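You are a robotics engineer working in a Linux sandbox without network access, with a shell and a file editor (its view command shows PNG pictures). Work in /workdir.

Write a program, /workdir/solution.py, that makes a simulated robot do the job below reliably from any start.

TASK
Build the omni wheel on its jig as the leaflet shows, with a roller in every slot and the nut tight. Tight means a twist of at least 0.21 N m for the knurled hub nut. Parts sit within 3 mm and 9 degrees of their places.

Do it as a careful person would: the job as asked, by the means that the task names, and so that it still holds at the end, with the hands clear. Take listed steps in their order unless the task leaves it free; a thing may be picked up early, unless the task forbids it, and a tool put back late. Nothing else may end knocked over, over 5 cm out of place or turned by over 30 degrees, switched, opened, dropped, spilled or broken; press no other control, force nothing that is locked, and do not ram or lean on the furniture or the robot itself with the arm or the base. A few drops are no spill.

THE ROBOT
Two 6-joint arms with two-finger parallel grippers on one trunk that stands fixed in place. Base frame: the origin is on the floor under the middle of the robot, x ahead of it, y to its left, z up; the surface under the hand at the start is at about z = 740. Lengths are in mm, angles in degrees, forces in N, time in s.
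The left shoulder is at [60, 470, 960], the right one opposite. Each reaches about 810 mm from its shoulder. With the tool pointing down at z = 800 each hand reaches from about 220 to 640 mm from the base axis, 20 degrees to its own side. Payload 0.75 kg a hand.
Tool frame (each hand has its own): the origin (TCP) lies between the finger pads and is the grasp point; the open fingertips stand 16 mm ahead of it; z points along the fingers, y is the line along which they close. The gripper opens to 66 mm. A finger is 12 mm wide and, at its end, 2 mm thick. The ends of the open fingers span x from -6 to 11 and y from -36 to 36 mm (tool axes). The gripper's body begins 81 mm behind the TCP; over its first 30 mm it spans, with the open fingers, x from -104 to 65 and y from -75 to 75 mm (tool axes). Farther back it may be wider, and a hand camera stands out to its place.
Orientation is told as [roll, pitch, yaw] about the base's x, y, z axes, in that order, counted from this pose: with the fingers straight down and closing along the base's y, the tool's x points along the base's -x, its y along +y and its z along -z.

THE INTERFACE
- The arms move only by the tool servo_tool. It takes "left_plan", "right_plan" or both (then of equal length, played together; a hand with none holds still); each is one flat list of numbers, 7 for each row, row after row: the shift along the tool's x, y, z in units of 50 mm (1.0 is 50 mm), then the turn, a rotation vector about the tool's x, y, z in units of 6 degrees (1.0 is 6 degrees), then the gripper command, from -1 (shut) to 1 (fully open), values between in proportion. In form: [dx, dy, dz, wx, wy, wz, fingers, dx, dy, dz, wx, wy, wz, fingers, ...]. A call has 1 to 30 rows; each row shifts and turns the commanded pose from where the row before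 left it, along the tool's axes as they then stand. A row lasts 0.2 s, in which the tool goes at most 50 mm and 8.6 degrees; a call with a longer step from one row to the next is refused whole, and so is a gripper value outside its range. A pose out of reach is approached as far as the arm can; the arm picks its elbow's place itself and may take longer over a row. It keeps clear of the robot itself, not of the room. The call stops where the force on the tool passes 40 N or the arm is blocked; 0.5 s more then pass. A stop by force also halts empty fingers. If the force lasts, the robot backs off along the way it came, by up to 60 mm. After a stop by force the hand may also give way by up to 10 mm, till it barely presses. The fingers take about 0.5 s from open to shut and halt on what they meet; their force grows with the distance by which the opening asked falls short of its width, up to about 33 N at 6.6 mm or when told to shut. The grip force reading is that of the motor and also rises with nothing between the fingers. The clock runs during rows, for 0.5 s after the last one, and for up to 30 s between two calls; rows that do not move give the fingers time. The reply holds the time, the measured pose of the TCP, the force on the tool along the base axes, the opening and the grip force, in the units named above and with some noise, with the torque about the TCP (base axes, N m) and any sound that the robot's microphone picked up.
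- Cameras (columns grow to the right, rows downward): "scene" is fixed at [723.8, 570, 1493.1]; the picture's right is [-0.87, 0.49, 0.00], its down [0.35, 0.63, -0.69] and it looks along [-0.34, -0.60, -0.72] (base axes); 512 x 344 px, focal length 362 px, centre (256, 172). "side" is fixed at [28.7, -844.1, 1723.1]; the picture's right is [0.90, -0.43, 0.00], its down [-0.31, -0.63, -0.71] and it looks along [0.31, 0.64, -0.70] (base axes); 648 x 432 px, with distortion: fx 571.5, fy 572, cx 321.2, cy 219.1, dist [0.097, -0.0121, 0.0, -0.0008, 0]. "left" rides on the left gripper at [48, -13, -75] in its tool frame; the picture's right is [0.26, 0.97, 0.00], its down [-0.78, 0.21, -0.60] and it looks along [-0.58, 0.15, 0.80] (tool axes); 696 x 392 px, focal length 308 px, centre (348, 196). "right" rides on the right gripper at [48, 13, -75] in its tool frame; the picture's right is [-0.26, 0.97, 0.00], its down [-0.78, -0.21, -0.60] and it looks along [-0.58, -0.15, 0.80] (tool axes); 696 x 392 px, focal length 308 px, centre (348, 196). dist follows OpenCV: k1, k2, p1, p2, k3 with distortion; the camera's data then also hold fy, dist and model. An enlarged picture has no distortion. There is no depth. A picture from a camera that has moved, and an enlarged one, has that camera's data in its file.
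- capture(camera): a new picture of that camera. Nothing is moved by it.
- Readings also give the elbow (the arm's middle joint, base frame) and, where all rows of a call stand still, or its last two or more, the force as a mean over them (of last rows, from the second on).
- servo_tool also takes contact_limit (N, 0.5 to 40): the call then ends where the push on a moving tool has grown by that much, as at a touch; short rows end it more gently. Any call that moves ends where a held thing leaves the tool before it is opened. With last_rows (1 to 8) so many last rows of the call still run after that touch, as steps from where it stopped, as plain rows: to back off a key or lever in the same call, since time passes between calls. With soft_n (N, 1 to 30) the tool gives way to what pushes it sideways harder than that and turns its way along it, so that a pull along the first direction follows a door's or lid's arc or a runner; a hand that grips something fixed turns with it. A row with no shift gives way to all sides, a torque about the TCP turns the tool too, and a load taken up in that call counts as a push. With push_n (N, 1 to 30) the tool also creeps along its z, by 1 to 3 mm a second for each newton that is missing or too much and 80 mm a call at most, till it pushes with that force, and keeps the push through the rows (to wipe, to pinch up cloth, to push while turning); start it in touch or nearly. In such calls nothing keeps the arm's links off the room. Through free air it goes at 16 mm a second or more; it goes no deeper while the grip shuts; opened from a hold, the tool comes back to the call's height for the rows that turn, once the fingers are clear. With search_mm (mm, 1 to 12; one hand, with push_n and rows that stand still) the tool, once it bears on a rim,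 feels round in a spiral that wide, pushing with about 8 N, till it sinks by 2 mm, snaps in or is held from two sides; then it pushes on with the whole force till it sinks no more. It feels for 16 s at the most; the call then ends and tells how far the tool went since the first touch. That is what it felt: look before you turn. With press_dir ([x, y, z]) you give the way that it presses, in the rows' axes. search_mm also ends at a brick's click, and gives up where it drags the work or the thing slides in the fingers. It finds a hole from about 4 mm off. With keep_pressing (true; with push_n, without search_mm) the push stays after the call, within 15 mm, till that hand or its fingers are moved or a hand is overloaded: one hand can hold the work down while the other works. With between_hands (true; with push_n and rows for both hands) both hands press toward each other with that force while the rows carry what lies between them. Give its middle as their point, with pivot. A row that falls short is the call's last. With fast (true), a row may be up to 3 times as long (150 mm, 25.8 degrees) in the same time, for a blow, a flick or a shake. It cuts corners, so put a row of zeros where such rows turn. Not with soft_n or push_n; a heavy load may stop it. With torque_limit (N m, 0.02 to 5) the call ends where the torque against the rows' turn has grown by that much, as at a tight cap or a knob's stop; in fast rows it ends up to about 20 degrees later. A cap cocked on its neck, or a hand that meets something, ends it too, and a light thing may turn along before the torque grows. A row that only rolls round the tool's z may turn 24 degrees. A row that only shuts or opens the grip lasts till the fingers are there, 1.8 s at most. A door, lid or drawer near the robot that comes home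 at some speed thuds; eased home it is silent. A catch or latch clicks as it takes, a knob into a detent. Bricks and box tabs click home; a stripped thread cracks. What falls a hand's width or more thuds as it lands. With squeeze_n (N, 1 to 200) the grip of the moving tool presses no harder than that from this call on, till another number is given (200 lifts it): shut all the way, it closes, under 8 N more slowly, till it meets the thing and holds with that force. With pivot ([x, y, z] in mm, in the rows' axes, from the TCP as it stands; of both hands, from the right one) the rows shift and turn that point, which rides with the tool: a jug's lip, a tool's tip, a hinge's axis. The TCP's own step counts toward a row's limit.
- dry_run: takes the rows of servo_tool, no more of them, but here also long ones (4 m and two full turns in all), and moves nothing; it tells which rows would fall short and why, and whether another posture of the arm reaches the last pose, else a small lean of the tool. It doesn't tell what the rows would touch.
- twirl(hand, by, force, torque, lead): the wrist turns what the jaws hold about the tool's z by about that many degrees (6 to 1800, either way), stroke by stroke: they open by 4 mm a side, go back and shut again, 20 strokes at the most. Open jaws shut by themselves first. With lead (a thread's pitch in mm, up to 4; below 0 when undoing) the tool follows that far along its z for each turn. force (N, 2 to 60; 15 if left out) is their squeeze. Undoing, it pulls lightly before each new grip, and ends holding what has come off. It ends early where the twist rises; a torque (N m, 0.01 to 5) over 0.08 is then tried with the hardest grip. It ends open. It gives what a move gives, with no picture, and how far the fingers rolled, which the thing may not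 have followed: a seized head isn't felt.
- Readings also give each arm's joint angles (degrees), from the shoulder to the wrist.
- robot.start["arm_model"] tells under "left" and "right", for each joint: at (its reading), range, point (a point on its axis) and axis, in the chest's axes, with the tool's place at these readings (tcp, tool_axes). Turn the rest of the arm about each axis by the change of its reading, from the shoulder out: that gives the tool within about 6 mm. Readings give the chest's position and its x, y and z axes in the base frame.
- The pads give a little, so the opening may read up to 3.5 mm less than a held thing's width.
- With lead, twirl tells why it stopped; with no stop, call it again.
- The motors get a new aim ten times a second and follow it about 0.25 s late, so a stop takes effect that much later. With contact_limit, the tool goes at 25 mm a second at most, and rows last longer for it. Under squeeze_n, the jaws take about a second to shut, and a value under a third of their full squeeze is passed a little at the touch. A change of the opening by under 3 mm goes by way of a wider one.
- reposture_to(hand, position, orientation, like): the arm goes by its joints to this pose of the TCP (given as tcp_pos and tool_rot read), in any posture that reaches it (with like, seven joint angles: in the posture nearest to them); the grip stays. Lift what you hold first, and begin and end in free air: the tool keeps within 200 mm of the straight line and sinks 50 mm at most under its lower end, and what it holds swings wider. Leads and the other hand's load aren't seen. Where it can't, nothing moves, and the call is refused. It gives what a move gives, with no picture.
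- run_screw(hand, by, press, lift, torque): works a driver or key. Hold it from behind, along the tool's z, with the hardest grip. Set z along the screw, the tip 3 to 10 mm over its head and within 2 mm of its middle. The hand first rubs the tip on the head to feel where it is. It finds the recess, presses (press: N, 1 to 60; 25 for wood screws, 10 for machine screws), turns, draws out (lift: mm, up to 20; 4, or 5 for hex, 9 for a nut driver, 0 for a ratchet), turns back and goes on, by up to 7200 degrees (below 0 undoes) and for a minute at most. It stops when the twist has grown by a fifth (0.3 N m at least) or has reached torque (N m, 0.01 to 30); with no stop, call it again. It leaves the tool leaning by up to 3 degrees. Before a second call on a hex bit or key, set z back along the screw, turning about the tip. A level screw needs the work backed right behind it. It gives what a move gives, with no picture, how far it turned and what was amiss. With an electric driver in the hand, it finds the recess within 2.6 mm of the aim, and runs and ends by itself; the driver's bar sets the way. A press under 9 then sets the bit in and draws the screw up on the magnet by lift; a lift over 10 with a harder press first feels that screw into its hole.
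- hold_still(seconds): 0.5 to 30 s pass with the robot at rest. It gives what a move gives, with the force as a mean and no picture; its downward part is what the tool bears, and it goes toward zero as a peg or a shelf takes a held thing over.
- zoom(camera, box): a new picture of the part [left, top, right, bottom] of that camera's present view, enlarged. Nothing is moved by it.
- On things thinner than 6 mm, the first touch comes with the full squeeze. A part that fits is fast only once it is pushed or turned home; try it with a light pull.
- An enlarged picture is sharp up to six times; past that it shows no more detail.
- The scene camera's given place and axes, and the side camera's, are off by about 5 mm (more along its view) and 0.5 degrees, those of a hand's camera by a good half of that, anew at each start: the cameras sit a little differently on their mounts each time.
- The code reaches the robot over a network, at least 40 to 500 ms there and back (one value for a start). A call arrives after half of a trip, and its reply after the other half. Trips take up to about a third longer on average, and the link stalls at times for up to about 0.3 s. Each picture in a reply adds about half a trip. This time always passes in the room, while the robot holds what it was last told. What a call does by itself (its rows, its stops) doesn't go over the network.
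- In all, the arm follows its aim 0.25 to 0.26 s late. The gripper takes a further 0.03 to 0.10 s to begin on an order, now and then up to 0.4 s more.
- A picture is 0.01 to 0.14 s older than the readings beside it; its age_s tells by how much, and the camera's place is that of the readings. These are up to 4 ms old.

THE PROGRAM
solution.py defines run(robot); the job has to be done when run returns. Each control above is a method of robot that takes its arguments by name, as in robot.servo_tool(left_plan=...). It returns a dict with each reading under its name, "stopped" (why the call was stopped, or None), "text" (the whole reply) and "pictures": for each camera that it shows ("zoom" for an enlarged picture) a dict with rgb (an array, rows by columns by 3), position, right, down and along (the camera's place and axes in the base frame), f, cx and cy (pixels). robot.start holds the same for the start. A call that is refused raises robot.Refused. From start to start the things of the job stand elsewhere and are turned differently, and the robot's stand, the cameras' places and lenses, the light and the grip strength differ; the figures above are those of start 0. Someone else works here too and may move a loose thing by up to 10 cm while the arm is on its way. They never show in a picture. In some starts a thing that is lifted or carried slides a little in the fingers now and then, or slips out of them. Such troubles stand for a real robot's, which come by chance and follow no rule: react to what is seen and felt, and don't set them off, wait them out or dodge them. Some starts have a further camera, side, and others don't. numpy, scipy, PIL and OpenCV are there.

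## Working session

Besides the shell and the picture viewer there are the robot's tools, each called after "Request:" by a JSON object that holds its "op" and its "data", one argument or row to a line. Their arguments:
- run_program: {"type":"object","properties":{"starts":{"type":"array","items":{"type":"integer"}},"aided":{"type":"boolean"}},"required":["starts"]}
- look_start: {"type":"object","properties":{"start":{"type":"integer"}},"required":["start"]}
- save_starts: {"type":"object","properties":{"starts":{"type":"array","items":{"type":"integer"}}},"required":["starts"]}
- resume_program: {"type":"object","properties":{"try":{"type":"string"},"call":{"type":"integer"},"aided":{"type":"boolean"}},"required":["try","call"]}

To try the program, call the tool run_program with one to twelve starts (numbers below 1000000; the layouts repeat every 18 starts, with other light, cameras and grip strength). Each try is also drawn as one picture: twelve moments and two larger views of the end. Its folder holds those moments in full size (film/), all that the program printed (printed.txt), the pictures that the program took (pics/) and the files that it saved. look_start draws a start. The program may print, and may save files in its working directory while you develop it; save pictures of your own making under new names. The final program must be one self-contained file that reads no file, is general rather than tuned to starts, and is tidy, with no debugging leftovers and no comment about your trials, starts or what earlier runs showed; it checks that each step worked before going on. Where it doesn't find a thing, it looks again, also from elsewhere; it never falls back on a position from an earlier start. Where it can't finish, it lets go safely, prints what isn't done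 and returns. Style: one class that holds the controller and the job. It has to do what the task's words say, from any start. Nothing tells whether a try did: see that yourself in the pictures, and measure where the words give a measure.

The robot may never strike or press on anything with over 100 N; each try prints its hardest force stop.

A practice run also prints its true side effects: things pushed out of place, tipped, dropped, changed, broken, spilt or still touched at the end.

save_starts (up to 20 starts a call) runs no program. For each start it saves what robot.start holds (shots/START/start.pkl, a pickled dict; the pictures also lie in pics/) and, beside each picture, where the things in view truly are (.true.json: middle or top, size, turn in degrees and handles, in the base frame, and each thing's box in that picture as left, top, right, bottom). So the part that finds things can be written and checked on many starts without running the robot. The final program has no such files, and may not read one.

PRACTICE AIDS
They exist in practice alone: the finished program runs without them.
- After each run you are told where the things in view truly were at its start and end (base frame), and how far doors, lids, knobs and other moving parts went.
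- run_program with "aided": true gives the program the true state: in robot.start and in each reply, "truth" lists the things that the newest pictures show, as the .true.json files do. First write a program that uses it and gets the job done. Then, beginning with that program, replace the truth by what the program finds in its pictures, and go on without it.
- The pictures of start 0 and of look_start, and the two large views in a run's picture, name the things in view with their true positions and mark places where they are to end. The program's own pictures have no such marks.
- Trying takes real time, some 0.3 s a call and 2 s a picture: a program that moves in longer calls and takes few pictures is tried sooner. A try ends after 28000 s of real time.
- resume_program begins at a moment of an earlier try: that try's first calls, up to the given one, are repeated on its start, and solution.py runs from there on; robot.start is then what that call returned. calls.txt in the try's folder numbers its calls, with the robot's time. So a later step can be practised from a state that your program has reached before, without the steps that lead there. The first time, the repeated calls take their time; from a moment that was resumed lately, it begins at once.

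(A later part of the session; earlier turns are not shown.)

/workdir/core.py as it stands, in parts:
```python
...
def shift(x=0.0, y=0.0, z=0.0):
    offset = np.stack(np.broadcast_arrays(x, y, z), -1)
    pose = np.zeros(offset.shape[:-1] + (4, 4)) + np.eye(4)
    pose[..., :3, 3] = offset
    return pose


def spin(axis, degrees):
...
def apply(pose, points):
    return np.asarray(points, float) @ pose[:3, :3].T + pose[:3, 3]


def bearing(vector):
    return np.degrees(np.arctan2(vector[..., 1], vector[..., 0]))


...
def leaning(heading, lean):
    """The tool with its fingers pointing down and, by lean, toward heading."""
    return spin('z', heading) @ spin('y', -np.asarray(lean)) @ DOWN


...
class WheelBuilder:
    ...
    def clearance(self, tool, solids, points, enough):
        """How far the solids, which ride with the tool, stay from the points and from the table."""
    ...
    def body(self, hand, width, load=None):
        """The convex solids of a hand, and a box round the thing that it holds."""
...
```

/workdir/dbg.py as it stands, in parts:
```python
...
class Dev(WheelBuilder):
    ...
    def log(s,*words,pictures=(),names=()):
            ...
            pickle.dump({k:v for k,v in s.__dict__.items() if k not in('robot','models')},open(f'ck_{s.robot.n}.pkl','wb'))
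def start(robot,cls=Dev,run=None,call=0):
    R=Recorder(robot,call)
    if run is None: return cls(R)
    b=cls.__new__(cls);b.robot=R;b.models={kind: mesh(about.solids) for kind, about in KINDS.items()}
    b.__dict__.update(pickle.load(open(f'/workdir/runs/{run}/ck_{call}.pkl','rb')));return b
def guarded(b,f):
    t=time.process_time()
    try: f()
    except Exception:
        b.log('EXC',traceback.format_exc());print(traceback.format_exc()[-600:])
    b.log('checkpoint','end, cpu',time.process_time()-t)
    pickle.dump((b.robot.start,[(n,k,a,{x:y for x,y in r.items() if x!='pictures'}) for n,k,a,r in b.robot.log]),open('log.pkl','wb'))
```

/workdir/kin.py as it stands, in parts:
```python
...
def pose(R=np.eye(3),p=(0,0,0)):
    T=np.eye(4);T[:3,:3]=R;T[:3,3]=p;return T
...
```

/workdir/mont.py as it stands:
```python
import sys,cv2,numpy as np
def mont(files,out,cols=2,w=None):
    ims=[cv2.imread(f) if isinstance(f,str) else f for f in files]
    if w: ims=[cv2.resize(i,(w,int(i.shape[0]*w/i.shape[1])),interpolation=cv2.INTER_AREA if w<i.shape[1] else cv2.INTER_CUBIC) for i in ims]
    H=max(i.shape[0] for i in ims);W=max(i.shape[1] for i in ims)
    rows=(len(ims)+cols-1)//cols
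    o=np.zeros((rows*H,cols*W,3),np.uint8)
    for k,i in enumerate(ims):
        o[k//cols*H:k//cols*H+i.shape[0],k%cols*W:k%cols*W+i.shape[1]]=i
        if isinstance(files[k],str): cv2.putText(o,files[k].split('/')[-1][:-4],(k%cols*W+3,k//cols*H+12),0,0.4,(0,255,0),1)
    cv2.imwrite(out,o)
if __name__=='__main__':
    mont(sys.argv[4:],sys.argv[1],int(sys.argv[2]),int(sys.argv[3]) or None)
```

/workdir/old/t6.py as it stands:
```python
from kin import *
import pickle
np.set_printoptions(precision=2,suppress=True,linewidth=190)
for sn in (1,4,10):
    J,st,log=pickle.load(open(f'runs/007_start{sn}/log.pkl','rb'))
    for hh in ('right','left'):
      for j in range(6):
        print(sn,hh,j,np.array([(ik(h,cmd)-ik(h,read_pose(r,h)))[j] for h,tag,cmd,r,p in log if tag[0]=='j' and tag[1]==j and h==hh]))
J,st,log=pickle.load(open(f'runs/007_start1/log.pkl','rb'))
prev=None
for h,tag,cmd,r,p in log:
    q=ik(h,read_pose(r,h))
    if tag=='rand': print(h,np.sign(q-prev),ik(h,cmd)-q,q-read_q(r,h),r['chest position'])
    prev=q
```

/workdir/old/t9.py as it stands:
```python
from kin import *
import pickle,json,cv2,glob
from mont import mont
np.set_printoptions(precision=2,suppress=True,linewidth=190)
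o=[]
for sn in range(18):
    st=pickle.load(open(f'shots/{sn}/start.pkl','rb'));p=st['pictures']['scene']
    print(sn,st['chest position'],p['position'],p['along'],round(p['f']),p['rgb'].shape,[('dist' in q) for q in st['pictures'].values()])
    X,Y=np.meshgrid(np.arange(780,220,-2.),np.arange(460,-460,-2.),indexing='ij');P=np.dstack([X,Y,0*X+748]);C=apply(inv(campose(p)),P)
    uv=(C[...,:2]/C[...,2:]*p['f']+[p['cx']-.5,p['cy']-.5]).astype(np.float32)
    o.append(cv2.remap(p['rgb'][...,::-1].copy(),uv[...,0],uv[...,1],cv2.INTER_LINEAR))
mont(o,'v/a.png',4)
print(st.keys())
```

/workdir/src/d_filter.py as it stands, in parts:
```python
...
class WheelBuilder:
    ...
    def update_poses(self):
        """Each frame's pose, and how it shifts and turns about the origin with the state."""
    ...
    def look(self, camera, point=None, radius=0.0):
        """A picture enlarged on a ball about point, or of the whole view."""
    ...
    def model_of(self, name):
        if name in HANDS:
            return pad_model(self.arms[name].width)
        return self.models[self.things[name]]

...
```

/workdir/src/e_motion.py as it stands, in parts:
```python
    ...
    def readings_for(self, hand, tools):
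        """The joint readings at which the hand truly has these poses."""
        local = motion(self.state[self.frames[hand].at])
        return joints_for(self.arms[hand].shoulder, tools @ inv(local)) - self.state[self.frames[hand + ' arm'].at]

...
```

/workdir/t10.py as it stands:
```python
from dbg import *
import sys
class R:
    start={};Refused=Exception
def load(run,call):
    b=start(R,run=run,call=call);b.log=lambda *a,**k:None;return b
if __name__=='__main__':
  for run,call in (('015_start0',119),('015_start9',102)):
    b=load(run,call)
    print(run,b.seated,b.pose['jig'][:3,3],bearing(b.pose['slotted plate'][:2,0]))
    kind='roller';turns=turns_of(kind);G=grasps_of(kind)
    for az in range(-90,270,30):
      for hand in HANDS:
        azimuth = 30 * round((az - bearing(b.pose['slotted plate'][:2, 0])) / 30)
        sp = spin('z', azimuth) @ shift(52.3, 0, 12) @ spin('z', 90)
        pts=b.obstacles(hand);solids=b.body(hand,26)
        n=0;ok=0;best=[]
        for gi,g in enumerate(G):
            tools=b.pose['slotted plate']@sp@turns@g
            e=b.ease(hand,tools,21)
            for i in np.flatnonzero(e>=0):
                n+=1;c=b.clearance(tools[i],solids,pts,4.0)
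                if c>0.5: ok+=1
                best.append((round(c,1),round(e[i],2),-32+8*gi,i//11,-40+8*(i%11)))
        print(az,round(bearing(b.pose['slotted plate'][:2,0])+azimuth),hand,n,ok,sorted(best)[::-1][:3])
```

```bash
cd /workdir && cat > t11.py <<'EOF'
from t10 import *
b=load('015_start9',102)
for h in HANDS: print(h,b.state[b.frames[h+' arm'].at])
def room(j):
    _, lift, bend, twist, nod, roll = np.moveaxis(j, -1, 0)
    r = np.min([69.5 - lift, (bend - 16) / 2, (nod - 8) / 2,(135 - np.abs(twist)) / 6, (168 - np.abs(roll)) / 4], 0)
    return np.nan_to_num(r,nan=-99)
for dx in (7,-7):
 b=load('015_start9',102)
 b.frames['jig'].pivot=shift(x=dx)@b.frames['jig'].pivot;b.update_poses();print(b.pose['jig'][:3,3])
 for az,hand in ((0,'right'),(0,'left')):
  azimuth = 30 * round((az - bearing(b.pose['slotted plate'][:2, 0])) / 30)
  sp = spin('z', azimuth) @ shift(52.3, 0, 12) @ spin('z', 90)
  pts=np.concatenate([apply(b.pose[n],b.model_of(n).cloud) for n in ('hub','slotted plate')]);s0=b.body(hand,19.5);s1=b.body(hand,23)
  for flip in (0,180):
    for up,depth,ax in ((0,3.5,3),(3,3.5,3),(3,2,3),(3,2,6),(3,2,0)):
      res=[]
      for gam in range(-64,65,4):
        g=leaning(0,gam)@shift(-ax,0,depth-FINGER_END)
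        be=np.arange(-60,61,4)
        tools=b.pose['slotted plate']@shift(z=up)@sp@spin('z',flip)@spin('x',be)@g
        r=np.min([room(b.readings_for(hand,shift(z=z)@tools)) for z in (0,12)],0)
        for i in np.flatnonzero(r>0): res.append((round(b.clearance(tools[i],s0,pts,9),1),round(b.clearance(tools[i],s1,pts,9),1),round(r[i],1),gam,be[i]))
      print(hand,flip,up,depth,ax,len(res),[tuple(map(float,x)) for x in sorted(res)[::-1][:3]])
EOF
python3 t11.py
```

```text
right [ 0.54 -0.15 -0.14 -0.57 -2.41 -0.1 ]
left [ 1.84 -0.61 -0.18 -4.05  0.26  1.11]
[579.89   3.3  743.66]
right 0 0 3.5 3 30 [(-4.9, -5.5, 1.5, 36.0, -40.0), (-6.5, -6.5, 2.6, 36.0, -44.0), (-6.5, -7.1, 1.2, 32.0, -40.0)]
right 0 3 3.5 3 35 [(-1.2, -2.4, 0.2, 36.0, -36.0), (-3.3, -4.4, 0.2, 40.0, -36.0), (-3.4, -4.0, 1.9, 36.0, -40.0)]
right 0 3 2 3 38 [(-0.3, -1.7, 0.7, 36.0, -36.0), (-2.5, -3.6, 0.7, 40.0, -36.0), (-2.8, -3.3, 2.4, 36.0, -40.0)]
right 0 3 2 6 38 [(-1.0, -1.2, 0.8, 40.0, -36.0), (-2.2, -2.2, 0.7, 36.0, -36.0), (-2.9, -3.6, 2.3, 40.0, -40.0)]
right 0 3 2 0 40 [(-1.2, -2.3, 0.3, 32.0, -36.0), (-1.6, -2.7, 0.8, 36.0, -36.0), (-3.2, -4.8, 0.7, 40.0, -36.0)]
right 180 0 3.5 3 33 [(-4.0, -5.2, 1.4, -32.0, 40.0), (-5.6, -6.3, 0.7, -28.0, 40.0), (-5.6, -6.4, 2.6, -32.0, 44.0)]
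right 180 3 3.5 3 36 [(-1.8, -3.0, 1.8, -32.0, 40.0), (-2.2, -3.2, 0.3, -36.0, 36.0), (-3.8, -4.6, 1.1, -28.0, 40.0)]
right 180 3 2 3 40 [(0.9, 0.1, 0.5, -32.0, 36.0), (-1.1, -2.4, 2.3, -32.0, 40.0), (-1.6, -2.6, 0.9, -36.0, 36.0)]
right 180 3 2 6 40 [(-0.9, -1.8, 0.6, -32.0, 36.0), (-1.6, -2.7, 1.8, -28.0, 40.0), (-2.5, -3.9, 0.9, -36.0, 36.0)]
right 180 3 2 0 42 [(0.1, -0.5, 0.8, -36.0, 36.0), (-0.7, -1.3, 0.3, -32.0, 36.0), (-1.7, -3.1, 2.4, -36.0, 40.0)]
left 0 0 3.5 3 37 [(-3.1, -3.4, 0.9, -32.0, -36.0), (-4.8, -5.8, 2.5, -32.0, -40.0), (-5.5, -6.2, 1.1, -36.0, -36.0)]
left 0 3 3.5 3 43 [(-1.1, -2.0, 1.2, -32.0, -36.0), (-2.8, -3.5, 2.8, -32.0, -40.0), (-3.1, -3.8, 1.5, -36.0, -36.0)]
left 0 3 2 3 43 [(-0.5, -1.3, 1.7, -32.0, -36.0), (-2.2, -2.8, 3.3, -32.0, -40.0), (-2.3, -3.2, 2.0, -36.0, -36.0)]
left 0 3 2 6 45 [(-0.5, -2.1, 0.0, -36.0, -32.0), (-1.0, -2.0, 1.1, -28.0, -36.0), (-1.3, -2.5, 1.9, -32.0, -36.0)]
left 0 3 2 0 44 [(-1.0, -1.0, 2.0, -36.0, -36.0), (-1.6, -2.1, 1.6, -32.0, -36.0), (-2.9, -3.3, 3.4, -36.0, -40.0)]
left 180 0 3.5 3 39 [(-1.8, -2.8, 1.4, 36.0, 36.0), (-3.5, -4.4, 0.9, 32.0, 36.0), (-3.8, -4.5, 1.3, 40.0, 36.0)]
left 180 3 3.5 3 44 [(-0.5, -1.3, 1.8, 36.0, 36.0), (-1.1, -2.1, 1.7, 40.0, 36.0), (-2.2, -2.9, 1.3, 32.0, 36.0)]
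left 180 3 2 3 48 [(1.3, 0.9, 0.2, 36.0, 32.0), (0.9, 1.2, 0.4, 40.0, 32.0), (-0.1, -0.8, 2.3, 36.0, 36.0)]
left 180 3 2 6 48 [(1.9, 1.5, 0.5, 40.0, 32.0), (1.2, 0.3, 0.2, 44.0, 32.0), (0.5, -0.7, 2.3, 40.0, 36.0)]
left 180 3 2 0 47 [(0.2, 0.9, 0.3, 36.0, 32.0), (-0.1, -0.5, 0.4, 40.0, 32.0), (-0.3, -0.5, 2.3, 36.0, 36.0)]
[565.89   3.3  743.63]
right 0 0 3.5 3 54 [(-1.4, -1.7, 1.8, 36.0, -32.0), (-3.2, -3.6, 3.6, 36.0, -36.0), (-3.8, -4.6, 1.9, 40.0, -32.0)]
right 0 3 3.5 3 60 [(0.7, -0.3, 0.1, 40.0, -28.0), (-0.5, -0.6, 2.2, 36.0, -32.0), (-1.2, -2.4, 3.9, 36.0, -36.0)]
right 0 3 2 3 63 [(1.2, 0.5, 0.6, 40.0, -28.0), (0.4, 0.2, 2.7, 36.0, -32.0), (0.3, 0.3, 0.2, 36.0, -28.0)]
right 0 3 2 6 64 [(1.8, 1.8, 0.6, 40.0, -28.0), (1.0, 1.0, 2.8, 40.0, -32.0), (0.6, -0.3, 0.6, 44.0, -28.0)]
right 0 3 2 0 64 [(0.7, 0.5, 0.3, 36.0, -28.0), (0.5, -0.9, 0.6, 40.0, -28.0), (0.2, -0.8, 2.7, 36.0, -32.0)]
right 180 0 3.5 3 54 [(-0.7, -1.7, 1.6, -32.0, 32.0), (-1.4, -2.0, 0.5, -28.0, 32.0), (-1.9, -2.9, 3.4, -32.0, 36.0)]
right 180 3 3.5 3 61 [(1.5, 0.0, 1.9, -32.0, 32.0), (0.2, -0.6, 3.8, -32.0, 36.0), (0.1, -1.5, 0.2, -40.0, 28.0)]
right 180 3 2 3 64 [(2.2, 0.8, 0.5, -36.0, 28.0), (2.0, 0.6, 2.4, -32.0, 32.0), (0.9, 0.1, 4.3, -32.0, 36.0)]
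right 180 3 2 6 65 [(0.3, 0.0, 1.7, -28.0, 32.0), (0.1, -0.2, 2.6, -32.0, 32.0), (-0.2, -0.2, 0.6, -36.0, 28.0)]
right 180 3 2 0 64 [(2.6, 2.3, 0.4, -36.0, 28.0), (2.0, 1.8, 2.8, -36.0, 32.0), (1.7, 0.6, 0.7, -40.0, 28.0)]
left 0 0 3.5 3 70 [(0.3, -0.3, 0.3, -32.0, -28.0), (-1.3, -1.4, 2.7, -32.0, -32.0), (-1.4, -1.9, 1.0, -36.0, -28.0)]
left 0 3 3.5 3 74 [(0.8, 0.2, 1.3, -36.0, -28.0), (0.4, 0.2, 0.7, -32.0, -28.0), (0.2, -0.3, 3.1, -32.0, -32.0)]
left 0 3 2 3 75 [(1.6, 0.8, 1.8, -36.0, -28.0), (1.0, 1.0, 1.2, -32.0, -28.0), (1.0, 0.5, 3.5, -32.0, -32.0)]
left 0 3 2 6 74 [(0.8, 1.3, 1.4, -32.0, -28.0), (0.6, -0.2, 1.9, -36.0, -28.0), (0.2, -0.4, 3.7, -32.0, -32.0)]
left 0 3 2 0 74 [(2.2, 2.2, 1.7, -36.0, -28.0), (1.0, 1.0, 3.8, -36.0, -32.0), (0.7, 0.2, 1.9, -40.0, -28.0)]
left 180 0 3.5 3 68 [(1.2, -0.4, 1.2, 36.0, 28.0), (0.5, -0.5, 1.5, 40.0, 28.0), (0.2, -1.0, 3.3, 36.0, 32.0)]
left 180 3 3.5 3 69 [(1.2, 1.5, 1.6, 36.0, 28.0), (1.1, 1.5, 1.9, 40.0, 28.0), (0.9, 0.3, 3.7, 40.0, 32.0)]
left 180 3 2 3 74 [(1.7, 2.1, 2.1, 36.0, 28.0), (1.4, 2.1, 2.3, 40.0, 28.0), (1.3, 0.9, 4.1, 36.0, 32.0)]
left 180 3 2 6 74 [(2.3, 2.9, 2.3, 40.0, 28.0), (2.1, 2.9, 2.2, 44.0, 28.0), (1.9, 1.5, 4.2, 40.0, 32.0)]
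left 180 3 2 0 71 [(0.6, 1.4, 2.2, 36.0, 28.0), (0.5, 1.4, 1.4, 32.0, 28.0), (0.4, 0.4, 2.3, 40.0, 28.0)]
```

```bash
cd /workdir && grep -v -e jump -e recognise runs/015_start2/log.txt | tail -22; grep recognise runs/015_start2/log.txt | head -30; ls runs/015_start2/o | tail -3; grep -e jump -e shut -e refine runs/015_start0/log.txt | tail -42
```

```text
61 settle 0 0.77
62 gate 35 27.50 [1.71 0.43 0.56 0.10 0.46 0.15] [-2.80 3.70 2.20]
63 down -0.01 [0.16 0.34 -0.17 0.03 0.46 -0.08]
67 refine {jig:0.71 hub:0.48 slotted plate:0.78}
67 seated slotted plate [-0.26 0.14 -0.09 -0.11 0.03 0.13]
67 checkpoint roller at -90 degrees
68 plan right roller 3 4.41 34.00 [20.93 36.37 96.71 10.27 62.47 16.34]
70 locate roller 3 0.17 1.00 0.71
70 EXC Traceback (most recent call last):
  File "/workdir/dbg.py", line 45, in guarded
    try: f()
         ~^^
  File "/workdir/core.py", line 1174, in build
    self.mount(seat)
    ~~~~~~~~~~^^^^^^
  File "/workdir/core.py", line 1159, in mount
    plan = self.take(seat)
  File "/workdir/core.py", line 1077, in take
    raise self.Setback(f'the {name} is no longer where it was')
core.Setback: the roller 3 is no longer where it was

70 checkpoint end, cpu 45.91
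4 recognise jig [548.00 -12.00] 0.33 0.75 0.19
4 recognise spoked plate [598.00 -174.00] 0.53 1.00 0.84
4 recognise hub [736.00 -36.00] 0.30 1.00 0.76
4 recognise hub [732.00 -140.00] 0.44 1.00 0.69
4 recognise hub [350.00 -486.00] 0.00 0.99 0.33
4 recognise collar [416.00 42.00] 0.87 1.00 0.72
4 recognise nut [532.00 -106.00] 0.87 1.00 0.96
4 recognise roller 1 [444.00 -230.00] 0.56 1.00 0.74
4 recognise roller 2 [392.00 -252.00] 0.61 1.00 0.65
4 recognise roller 3 [410.00 -296.00] 0.57 1.00 0.69
4 recognise roller 4 [460.00 -274.00] 0.65 1.00 0.70
4 recognise roller 5 [428.00 -338.00] 0.62 1.00 0.64
4 recognise roller 6 [478.00 -314.00] 0.63 0.88 0.81
4 recognise roller 7 [408.00 238.00] 0.85 0.51 0.65
6 recognise hub [450.00 -40.00] 0.69 1.00 0.71
8 recognise jig [582.00 -8.00] 0.91 0.83 0.26
8 recognise slotted plate [630.00 208.00] 0.59 0.77 0.86
12 recognise roller 7 [432.00 314.00] 0.52 1.00 0.74
12 recognise roller 8 [470.00 250.00] 0.60 1.00 0.69
12 recognise roller 9 [418.00 268.00] 0.65 1.00 0.73
12 recognise roller 10 [402.00 224.00] 0.62 1.00 0.70
12 recognise roller 11 [454.00 206.00] 0.70 1.00 0.68
12 recognise roller 12 [484.00 294.00] 0.43 0.69 0.60
14 recognise roller 12 [486.00 298.00] 0.65 1.00 0.62
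0067_refine_left.jpg
0067_refine_right.jpg
0070_locate_right.jpg
10 refine {jig:0.78}
10 jump right [-0.63 -0.43 -0.40 0.26 0.01 -0.27] [-1.00 1.00 1.00 1.00 -1.00 -1.00] [-0.09 -0.07 -0.01 0.09 0.05 -0.06]
10 jump left [-0.21 0.43 1.06 0.01 -0.06 0.00] [0.00 0.00 0.00 0.00 0.00 0.00] [0.00 0.00 0.00 0.00 0.00 0.00]
18 refine {jig:0.82}
18 jump right [-0.00 0.11 0.04 0.04 -0.03 0.01] [-1.00 1.00 1.00 1.00 -1.00 -1.00] [-0.06 -0.12 -0.03 0.08 0.06 -0.05]
18 jump left [0.06 1.34 -1.02 -0.27 -0.19 0.34] [1.00 1.00 1.00 -1.00 -1.00 1.00] [-0.03 0.15 -0.08 -0.10 0.00 0.09]
24 shut 15.20 12.30
28 refine {jig:0.70 hub:0.76}
28 jump right [0.13 0.05 0.30 0.13 0.19 0.19] [1.00 1.00 -1.00 1.00 -1.00 -1.00] [0.06 0.12 0.06 0.05 0.16 0.06]
28 jump left [-0.16 0.09 -0.57 -0.07 0.04 0.11] [1.00 1.00 1.00 -1.00 -1.00 1.00] [-0.07 0.14 -0.20 -0.14 0.03 0.12]
37 refine {jig:0.68 hub:0.78}
37 jump right [-0.04 0.04 0.28 0.02 0.04 0.03] [1.00 -1.00 -1.00 1.00 1.00 -1.00] [0.02 0.13 0.22 0.04 0.14 0.06]
37 jump left [0.02 -0.04 -0.15 -0.00 -0.01 0.03] [1.00 1.00 1.00 -1.00 -1.00 1.00] [-0.07 0.09 -0.24 -0.12 0.03 0.12]
43 shut 28.80 12.60
47 refine {jig:0.78 hub:0.83 slotted plate:0.81}
47 jump right [0.15 0.08 -0.15 0.06 -0.05 -0.24] [-1.00 1.00 1.00 1.00 -1.00 -1.00] [0.07 0.06 -0.07 0.05 0.02 -0.12]
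47 jump left [0.20 0.49 0.24 -0.03 -0.04 0.02] [-1.00 1.00 1.00 -1.00 -1.00 1.00] [0.13 0.15 0.09 0.02 -0.04 0.01]
56 refine {jig:0.81 hub:0.55 slotted plate:0.84}
56 jump right [-0.19 0.15 -0.02 0.04 0.02 -0.01] [-1.00 1.00 1.00 1.00 -1.00 -1.00] [-0.06 0.13 -0.06 0.07 0.04 -0.12]
56 jump left [0.29 0.03 0.18 -0.04 0.03 -0.01] [1.00 -1.00 -1.00 -1.00 1.00 1.00] [0.22 0.05 0.15 -0.01 -0.01 0.00]
63 shut 18.60 12.90
67 refine {jig:0.76 slotted plate:0.87 hub:0.68 roller 4:0.70}
67 jump right [0.48 -0.58 0.06 -0.03 0.00 0.01] [1.00 1.00 -1.00 1.00 -1.00 -1.00] [0.26 -0.34 -0.02 -0.04 0.01 -0.00]
67 jump left [-0.34 -0.30 0.07 -0.02 -0.02 -0.25] [1.00 -1.00 1.00 -1.00 1.00 1.00] [-0.22 -0.21 0.10 -0.02 -0.03 -0.16]
75 refine {jig:0.77 slotted plate:0.39 hub:0.73 roller 4:0.68}
75 jump right [-0.25 -0.18 -0.02 -0.06 -0.02 0.08] [-1.00 -1.00 -1.00 1.00 1.00 -1.00] [-0.05 -0.40 -0.04 -0.08 0.00 0.07]
75 jump left [0.03 -0.21 -0.04 0.01 0.01 -0.06] [1.00 -1.00 1.00 -1.00 1.00 1.00] [-0.19 -0.34 0.07 -0.01 -0.02 -0.18]
86 shut 18.70 12.90
90 refine {jig:0.85 slotted plate:0.40 hub:0.64 roller 2:0.66}
90 jump right [0.35 0.07 -0.08 0.25 0.03 0.11] [1.00 1.00 -1.00 -1.00 1.00 1.00] [0.28 0.12 -0.06 0.19 0.01 0.09]
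90 jump left [0.06 0.08 0.03 -0.01 0.00 -0.02] [1.00 -1.00 1.00 -1.00 1.00 1.00] [-0.16 -0.30 0.13 -0.04 -0.01 -0.17]
98 refine {jig:0.64 slotted plate:0.42 hub:0.72 roller 2:0.69}
98 jump right [0.19 0.22 0.08 0.16 -0.04 0.06] [-1.00 -1.00 -1.00 -1.00 1.00 1.00] [0.37 0.27 0.04 0.26 -0.03 0.12]
98 jump left [0.07 -0.01 -0.03 0.01 -0.00 -0.00] [1.00 -1.00 1.00 -1.00 1.00 1.00] [-0.13 -0.33 0.11 -0.04 -0.00 -0.16]
108 shut 18.60 13.00
112 refine {jig:0.78 slotted plate:0.42 hub:0.67 roller 5:0.67}
112 jump right [0.21 -0.28 -0.17 0.19 0.16 -0.00] [1.00 1.00 -1.00 -1.00 -1.00 1.00] [0.15 -0.18 -0.15 0.15 0.15 -0.00]
112 jump left [-0.01 0.16 -0.02 -0.01 -0.01 0.04] [1.00 -1.00 1.00 -1.00 1.00 1.00] [-0.13 -0.23 0.10 -0.06 -0.00 -0.13]
119 refine {jig:0.84 slotted plate:0.85 hub:0.74 roller 5:0.73}
119 jump right [-0.01 0.01 -0.02 0.13 0.03 -0.00] [1.00 -1.00 -1.00 -1.00 1.00 1.00] [0.09 -0.08 -0.13 0.21 0.13 -0.01]
119 jump left [0.13 0.27 -0.03 0.04 -0.02 0.06] [1.00 -1.00 1.00 -1.00 1.00 1.00] [-0.02 -0.06 0.06 -0.04 -0.02 -0.07]
```

```bash
cd /workdir && python3 mont.py v/a.png 2 696 runs/015_start2/o/0070_locate_right.jpg runs/015_start0/o/0075_refine_right.jpg runs/015_start0/o/0075_refine_left.jpg runs/015_start0/o/0112_refine_left.jpg
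```

```text
(no output)
```

View /workdir/v/a.png

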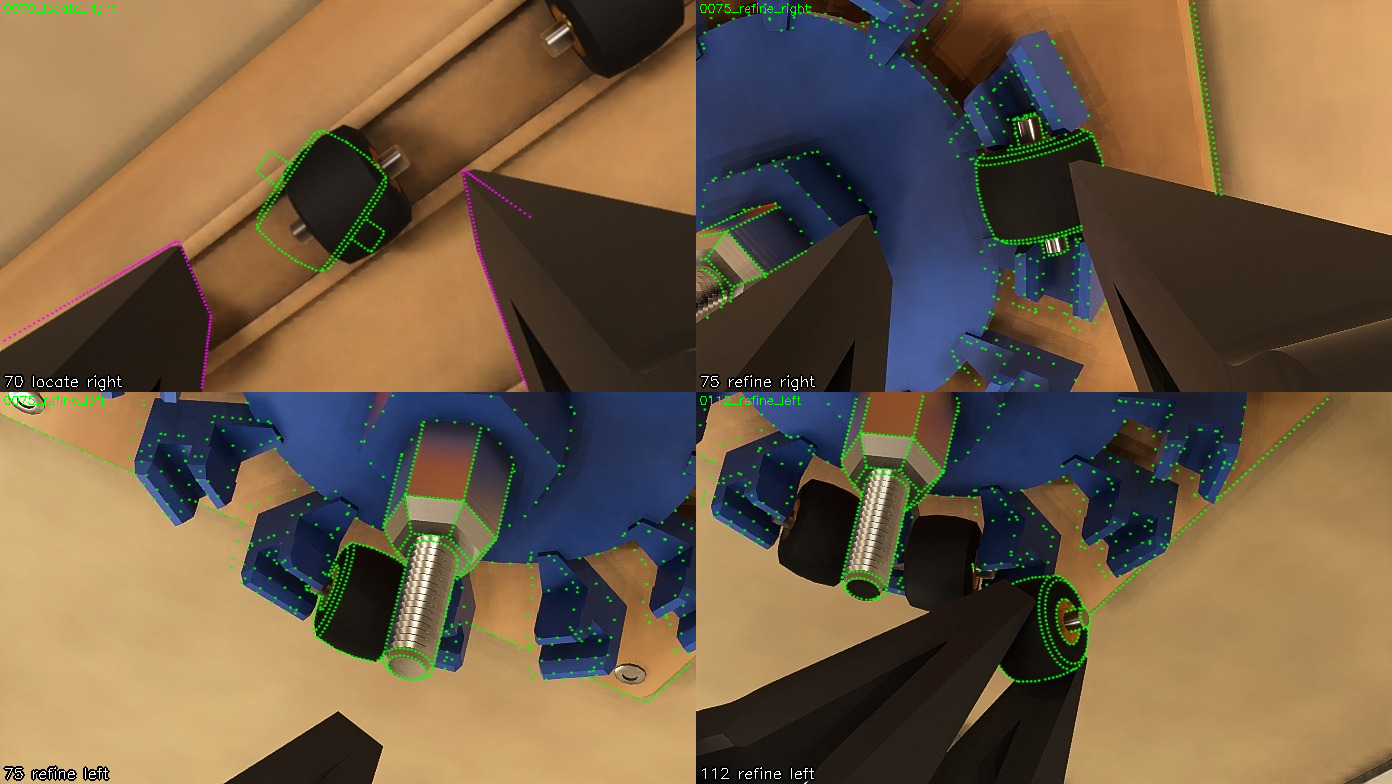

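```bash
cd /workdir && cat t6.py t9.py mont.py; ls runs/015_start2/pics | tail -8; cat runs/015_start2/pics/$(ls runs/015_start2/pics | grep json | tail -1); tail -5 runs/015_start2/calls.txt; grep -v -e jump -e recognise runs/015_start0/log.txt | sed -n 28,62p
```

```text
from dbg import *
from mont import mont
import sys,core
class Replay:
    def __init__(s,st,log): s.start=st;s.z=[(a,r) for n,k,a,r in log if k=='zoom']
    def zoom(s,camera,box): a,r=s.z.pop(0);assert a['camera']==camera;s.truth=r['truth'];return r
def put_truth(b,truth):
    b.attach('table', None, shift(500, 0, TABLE_HEIGHT), [0]*6, rest=shift(x=-500));k=0
    for t in truth:
        kind={'hexagon hub':'hub','clamp collar':'collar','rubber roller':'roller'}.get(t['name'],t['name']);name=kind
        if kind=='roller': k+=1;name=f'roller {k}'
        b.things[name]=kind
        b.attach(name,'table',shift(*t['centre'][:2],16 if kind=='roller' else 0)@spin('z',t['yaw']),[.3,.3,.2 if kind=='roller' else 0,0,0,.5])
    b.update_poses()
if __name__=='__main__':
  ims=[]
  for s in map(int,sys.argv[1:]):
    st,log=pickle.load(open(f'runs/010_start{s}/log.pkl','rb'))[:2]
    R=Replay(st,log);b=WheelBuilder(R);put_truth(b,log[1][3]['truth'])
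    for k,cam in enumerate(['scene']+['right']*4+['left']*4):
        p=b.look(cam)
        if cam=='scene': continue
        b.learn_table_colour(p)
        seen={n:b.shows(p,n)[0] for n in b.things};names=sorted((n for n in seen if seen[n]>0.3),key=lambda n:-b.model_of(n).radius)
        P0=b.pose[cam].copy();sh=b.fit([p],[cam]+names)
        print(s,cam,'jump',step_of(inv(P0)@b.pose[cam]),'local',b.state[b.frames[cam].at],np.array(list(sh.values())).round(1))
        if k in(4,8): print('   ',b.state[b.frames[cam+' arm'].at],b.state[b.frames[cam+' camera'].at])
        ims.append(overlay(b,p,[cam]+list(b.things)))
  mont(ims[:9],'v/a.png',3,660)
from dbg import *
import sys
run=sys.argv[1];lo,hi=int(sys.argv[2]),int(sys.argv[3])
st,log=pickle.load(open(f'runs/{run}/log.pkl','rb'))
for n,k,a,r in log:
    if lo<=n<=hi and k=='servo_tool':
        h='left' if 'left_plan' in a else 'right';P=np.reshape(a[h+'_plan'],(-1,7))
        print(n,h[0],len(P),'cmd',(P[:,:6].sum(0)*[50,50,50,6,6,6]).round(1),'tcp',r[h+'_tcp_pos'],r[h+'_tool_rot'],'F',r[h+'_contact_force'],r[h+'_wrist_torque'],'w',r[h+'_width'],np.array(r[h+'_joint angles'])[[0,1,3,4,5,6]].round(0),r['stopped'] or '')
import sys,cv2,numpy as np
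def mont(files,out,cols=2,w=None):
    ims=[cv2.imread(f) if isinstance(f,str) else f for f in files]
    if w: ims=[cv2.resize(i,(w,int(i.shape[0]*w/i.shape[1])),interpolation=cv2.INTER_AREA if w<i.shape[1] else cv2.INTER_CUBIC) for i in ims]
    H=max(i.shape[0] for i in ims);W=max(i.shape[1] for i in ims)
    rows=(len(ims)+cols-1)//cols
    o=np.zeros((rows*H,cols*W,3),np.uint8)
    for k,i in enumerate(ims):
        o[k//cols*H:k//cols*H+i.shape[0],k%cols*W:k%cols*W+i.shape[1]]=i
        if isinstance(files[k],str): cv2.putText(o,files[k].split('/')[-1][:-4],(k%cols*W+3,k//cols*H+12),0,0.4,(0,255,0),1)
    cv2.imwrite(out,o)
if __name__=='__main__':
    mont(sys.argv[4:],sys.argv[1],int(sys.argv[2]),int(sys.argv[3]) or None)
072_zoom.json
072_zoom.png
086_zoom.json
086_zoom.png
087_zoom.json
087_zoom.png
091_zoom.json
091_zoom.png
{"position": [392.6, -290.2, 898.4], "right": [0.2682, 0.9631, -0.0245], "down": [0.9104, -0.245, 0.3333], "along": [0.315, -0.1117, -0.9425], "f": 861.2, "cx": 349.4, "cy": 380.5, "age_s": 0.037}66 167.0 s zoom
67 167.8 s zoom
68 176.7 s servo_tool
69 182.4 s servo_tool
70 182.9 s zoom
50 settle 0 0.45
51 gate 35 29.83 [-0.25 0.19 -0.76 0.34 -0.58 0.03] [-0.40 1.50 2.60]
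52 down 0.59 [-0.09 -0.39 -0.60 0.44 -0.39 -0.05]
56 refine {jig:0.81 hub:0.55 slotted plate:0.84}
56 seated slotted plate [0.39 0.55 -0.06 -0.10 0.11 -0.14]
56 checkpoint roller at -90 degrees
57 plan right roller 4 4.52 34.00 [28.45 32.31 105.19 -10.76 54.05 -26.78]
59 locate roller 4 0.75 1.00 0.81
61 settle 1 0.51
62 settle 0 0.70
62 grasp [0.23 -0.10 -2.00 -0.34 -0.67 -0.23]
63 shut 18.60 12.90
67 refine {jig:0.76 slotted plate:0.87 hub:0.68 roller 4:0.70}
67 in hand [-0.96 0.09 0.94 0.16 0.44 0.22] 0.26
69 settle 1 0.40
70 gate 11 3.11 [-1.29 1.81 1.15 0.20 -0.15 -0.22] [-2.90 -2.70 0.90]
71 down 0.38 [2.04 -0.34 0.36 0.63 0.48 -0.23]
75 refine {jig:0.77 slotted plate:0.39 hub:0.73 roller 4:0.68}
75 seated roller 4 [-2.30 -0.47 -0.39 0.59 -0.20 0.70]
75 checkpoint roller at -60 degrees
75 plan right roller 2 3.82 34.00 [42.75 28.73 119.52 -58.72 33.64 122.44]
78 locate roller 2 0.74 1.00 0.86
78 plan right roller 2 3.41 34.00 [15.34 25.54 127.27 79.55 22.33 -122.00]
81 locate roller 2 0.70 1.00 0.83
82 settle 0 0.99
85 settle 2 0.37
85 grasp [-0.51 -0.33 -0.35 -0.07 0.40 -0.32]
86 shut 18.70 12.90
90 refine {jig:0.85 slotted plate:0.40 hub:0.64 roller 2:0.66}
90 in hand [0.44 -0.06 0.81 0.08 0.22 -0.13] 0.22
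91 settle 0 0.70
92 gate 11 7.32 [-2.29 0.85 -1.12 0.08 0.01 -0.04] [-2.40 -0.90 3.10]
94 down -0.38 [-0.80 -0.34 0.83 -0.08 -0.00 -0.05]
98 refine {jig:0.64 slotted plate:0.42 hub:0.72 roller 2:0.69}
98 seated roller 2 [1.32 -0.03 -0.23 0.81 0.03 -0.45]
```

```bash
cd /workdir && df -h . | tail -1 && ls -la runs/015_start0/*.pkl | head -3 && ls runs/015_start0/pics | head -20 | tr '\n' ' ' && cat > rep.py <<'EOF'
"""replays a logged run through the present code (must make the same calls)"""
from dbg import *
import glob,json,sys
def shot_of(f):
    s=json.load(open(f[:-4]+'.json'));s['rgb']=cv2.imread(f)[...,::-1].copy();return s
class Replay:
    Refused=type('Refused',(Exception,),{})
    def __init__(s,run,first=0):
        s.start,log=pickle.load(open(f'/workdir/runs/{run}/log.pkl','rb'))
        files=sorted(glob.glob(f'/workdir/runs/{run}/pics/*_zoom.png'),key=lambda f:int(f.split('/')[-1].split('_')[0]))
        zs=[c[0] for c in log if c[1]=='zoom'];s.files=dict(zip(zs[::-1],files[::-1]))
        s.calls=[c for c in log if c[0]>first]
    def __getattr__(s,k):
        def g(**a):
            n,kind,args,r=s.calls.pop(0)
            assert kind==k,(n,kind,k)
            if k=='zoom': r=dict(r,pictures={'zoom':shot_of(s.files[n])})
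            return r
        return g
if __name__=='__main__':
    run=sys.argv[1];os.makedirs(f'/workdir/rp/{run}',exist_ok=True);os.chdir(f'/workdir/rp/{run}')
    open('log.txt','w')
    b=start(Replay(run));b.extra=False
    import cProfile,pstats
    pr=cProfile.Profile();pr.enable();guarded(b,b.build);pr.disable()
    pstats.Stats(pr).sort_stats('cumtime').print_stats(32)
EOF
python3 - <<'EOF'
s=open('/workdir/dbg.py').read()
s=s.replace("""def start(robot""","""    def look(s,camera,point=None,radius=0.0):
        p=super().look(camera,point,radius)
        os.makedirs('s',exist_ok=True)
        pickle.dump({k:v for k,v in s.__dict__.items() if k not in('robot','models','lenses')},open(f's/{s.robot.n}.pkl','wb'))
        return p
def start(robot""")
open('/workdir/dbg.py','w').write(s)
EOF
python3 rep.py 015_start0 2>&1 | cut -c1-150 | tail -48; tail -3 rp/015_start0/log.txt; du -sh rp/015_start0/s runs/015_start0
```

```text
/dev/vda        252G  2.4G   79G   3% /
-rw-r--r-- 1 agent agent 20028954 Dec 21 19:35 runs/015_start0/ck_119.pkl
-rw-r--r-- 1 agent agent 20029042 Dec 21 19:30 runs/015_start0/ck_18.pkl
-rw-r--r-- 1 agent agent 20028868 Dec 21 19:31 runs/015_start0/ck_37.pkl
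000_left.json 000_left.png 000_right.json 000_right.png 000_scene.json 000_scene.png 000_side.json 000_side.png 005_zoom.json 005_zoom.png 008_zoom.json 008_zoom.png 011_zoom.json 011_zoom.png 014_zoom.json 014_zoom.png 016_zoom.json 016_zoom.png 019_zoom.json 019_zoom.png   File "/workdir/core.py", line 1159, in mount
    plan = self.take(seat)
  File "/workdir/core.py", line 1067, in take
    plan = self.choose(seat)
  File "/workdir/core.py", line 1063, in choose
    raise self.Setback(f'no {seat.kind} can be reached')
core.Setback: no roller can be reached

         11671064 function calls (11618945 primitive calls) in 86.545 seconds

   Ordered by: cumulative time
   List reduced from 537 to 32 due to restriction <32>

   ncalls  tottime  percall  cumtime  percall filename:lineno(function)
        1    0.001    0.001   86.545   86.545 /workdir/dbg.py:48(guarded)
        1    0.015    0.015   86.456   86.456 /workdir/core.py:1168(build)
        6    0.001    0.000   54.727    9.121 /workdir/core.py:1155(mount)
      121    0.352    0.003   45.044    0.372 /workdir/core.py:654(fit)
        1    0.020    0.020   31.456   31.456 /workdir/core.py:1009(survey)
        6    0.019    0.003   30.620    5.103 /workdir/core.py:1065(take)
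        6    0.002    0.000   28.282    4.714 /workdir/core.py:770(review)
       27    0.005    0.000   26.259    0.973 /workdir/core.py:744(best_fit)
     2185   10.100    0.005   23.190    0.011 /workdir/core.py:908(clearance)
       21    0.003    0.000   19.880    0.947 /workdir/core.py:755(recognise)
     1424    0.240    0.000   18.401    0.013 /workdir/core.py:525(update_poses)
       12    0.004    0.000   18.147    1.512 /workdir/core.py:1025(refine)
74048/37024    2.637    0.000   17.911    0.000 /workdir/core.py:529(visit)
     1046    1.341    0.001   17.903    0.017 /workdir/core.py:633(absorb)
      591    0.062    0.000   16.039    0.027 /workdir/core.py:613(trace)
        5    0.018    0.004   14.873    2.975 /workdir/core.py:1120(set_down)
       21    0.016    0.001   14.413    0.686 /workdir/core.py:929(travel)
       26    0.027    0.001   13.906    0.535 /workdir/core.py:983(plan)
      362    0.041    0.000   12.370    0.034 /workdir/core.py:970(best_pose)
29242/14202    0.049    0.000   12.003    0.001 {built-in method builtins.min}
      882    0.493    0.001   11.834    0.013 /workdir/core.py:371(outline)
        6    0.001    0.000   11.783    1.964 /workdir/core.py:1054(choose)
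       48    0.001    0.000   11.780    0.245 /workdir/core.py:1060(<genexpr>)
     1196    0.014    0.000   11.644    0.010 /workdir/core.py:949(<genexpr>)
     1049    4.322    0.004   11.441    0.011 /workdir/core.py:351(hidden)
   212970   10.432    0.000   10.432    0.000 {method 'reduce' of 'numpy.ufunc' objects}
        5    0.001    0.000    9.361    1.872 /workdir/core.py:1107(measure)
      200    0.064    0.000    7.972    0.040 /workdir/core.py:681(seek)
        6    0.002    0.000    7.653    1.275 /workdir/core.py:1038(locate)


core.Setback: no roller can be reached

119 checkpoint end, cpu 133.01
17M	rp/015_start0/s
138M	runs/015_start0
```

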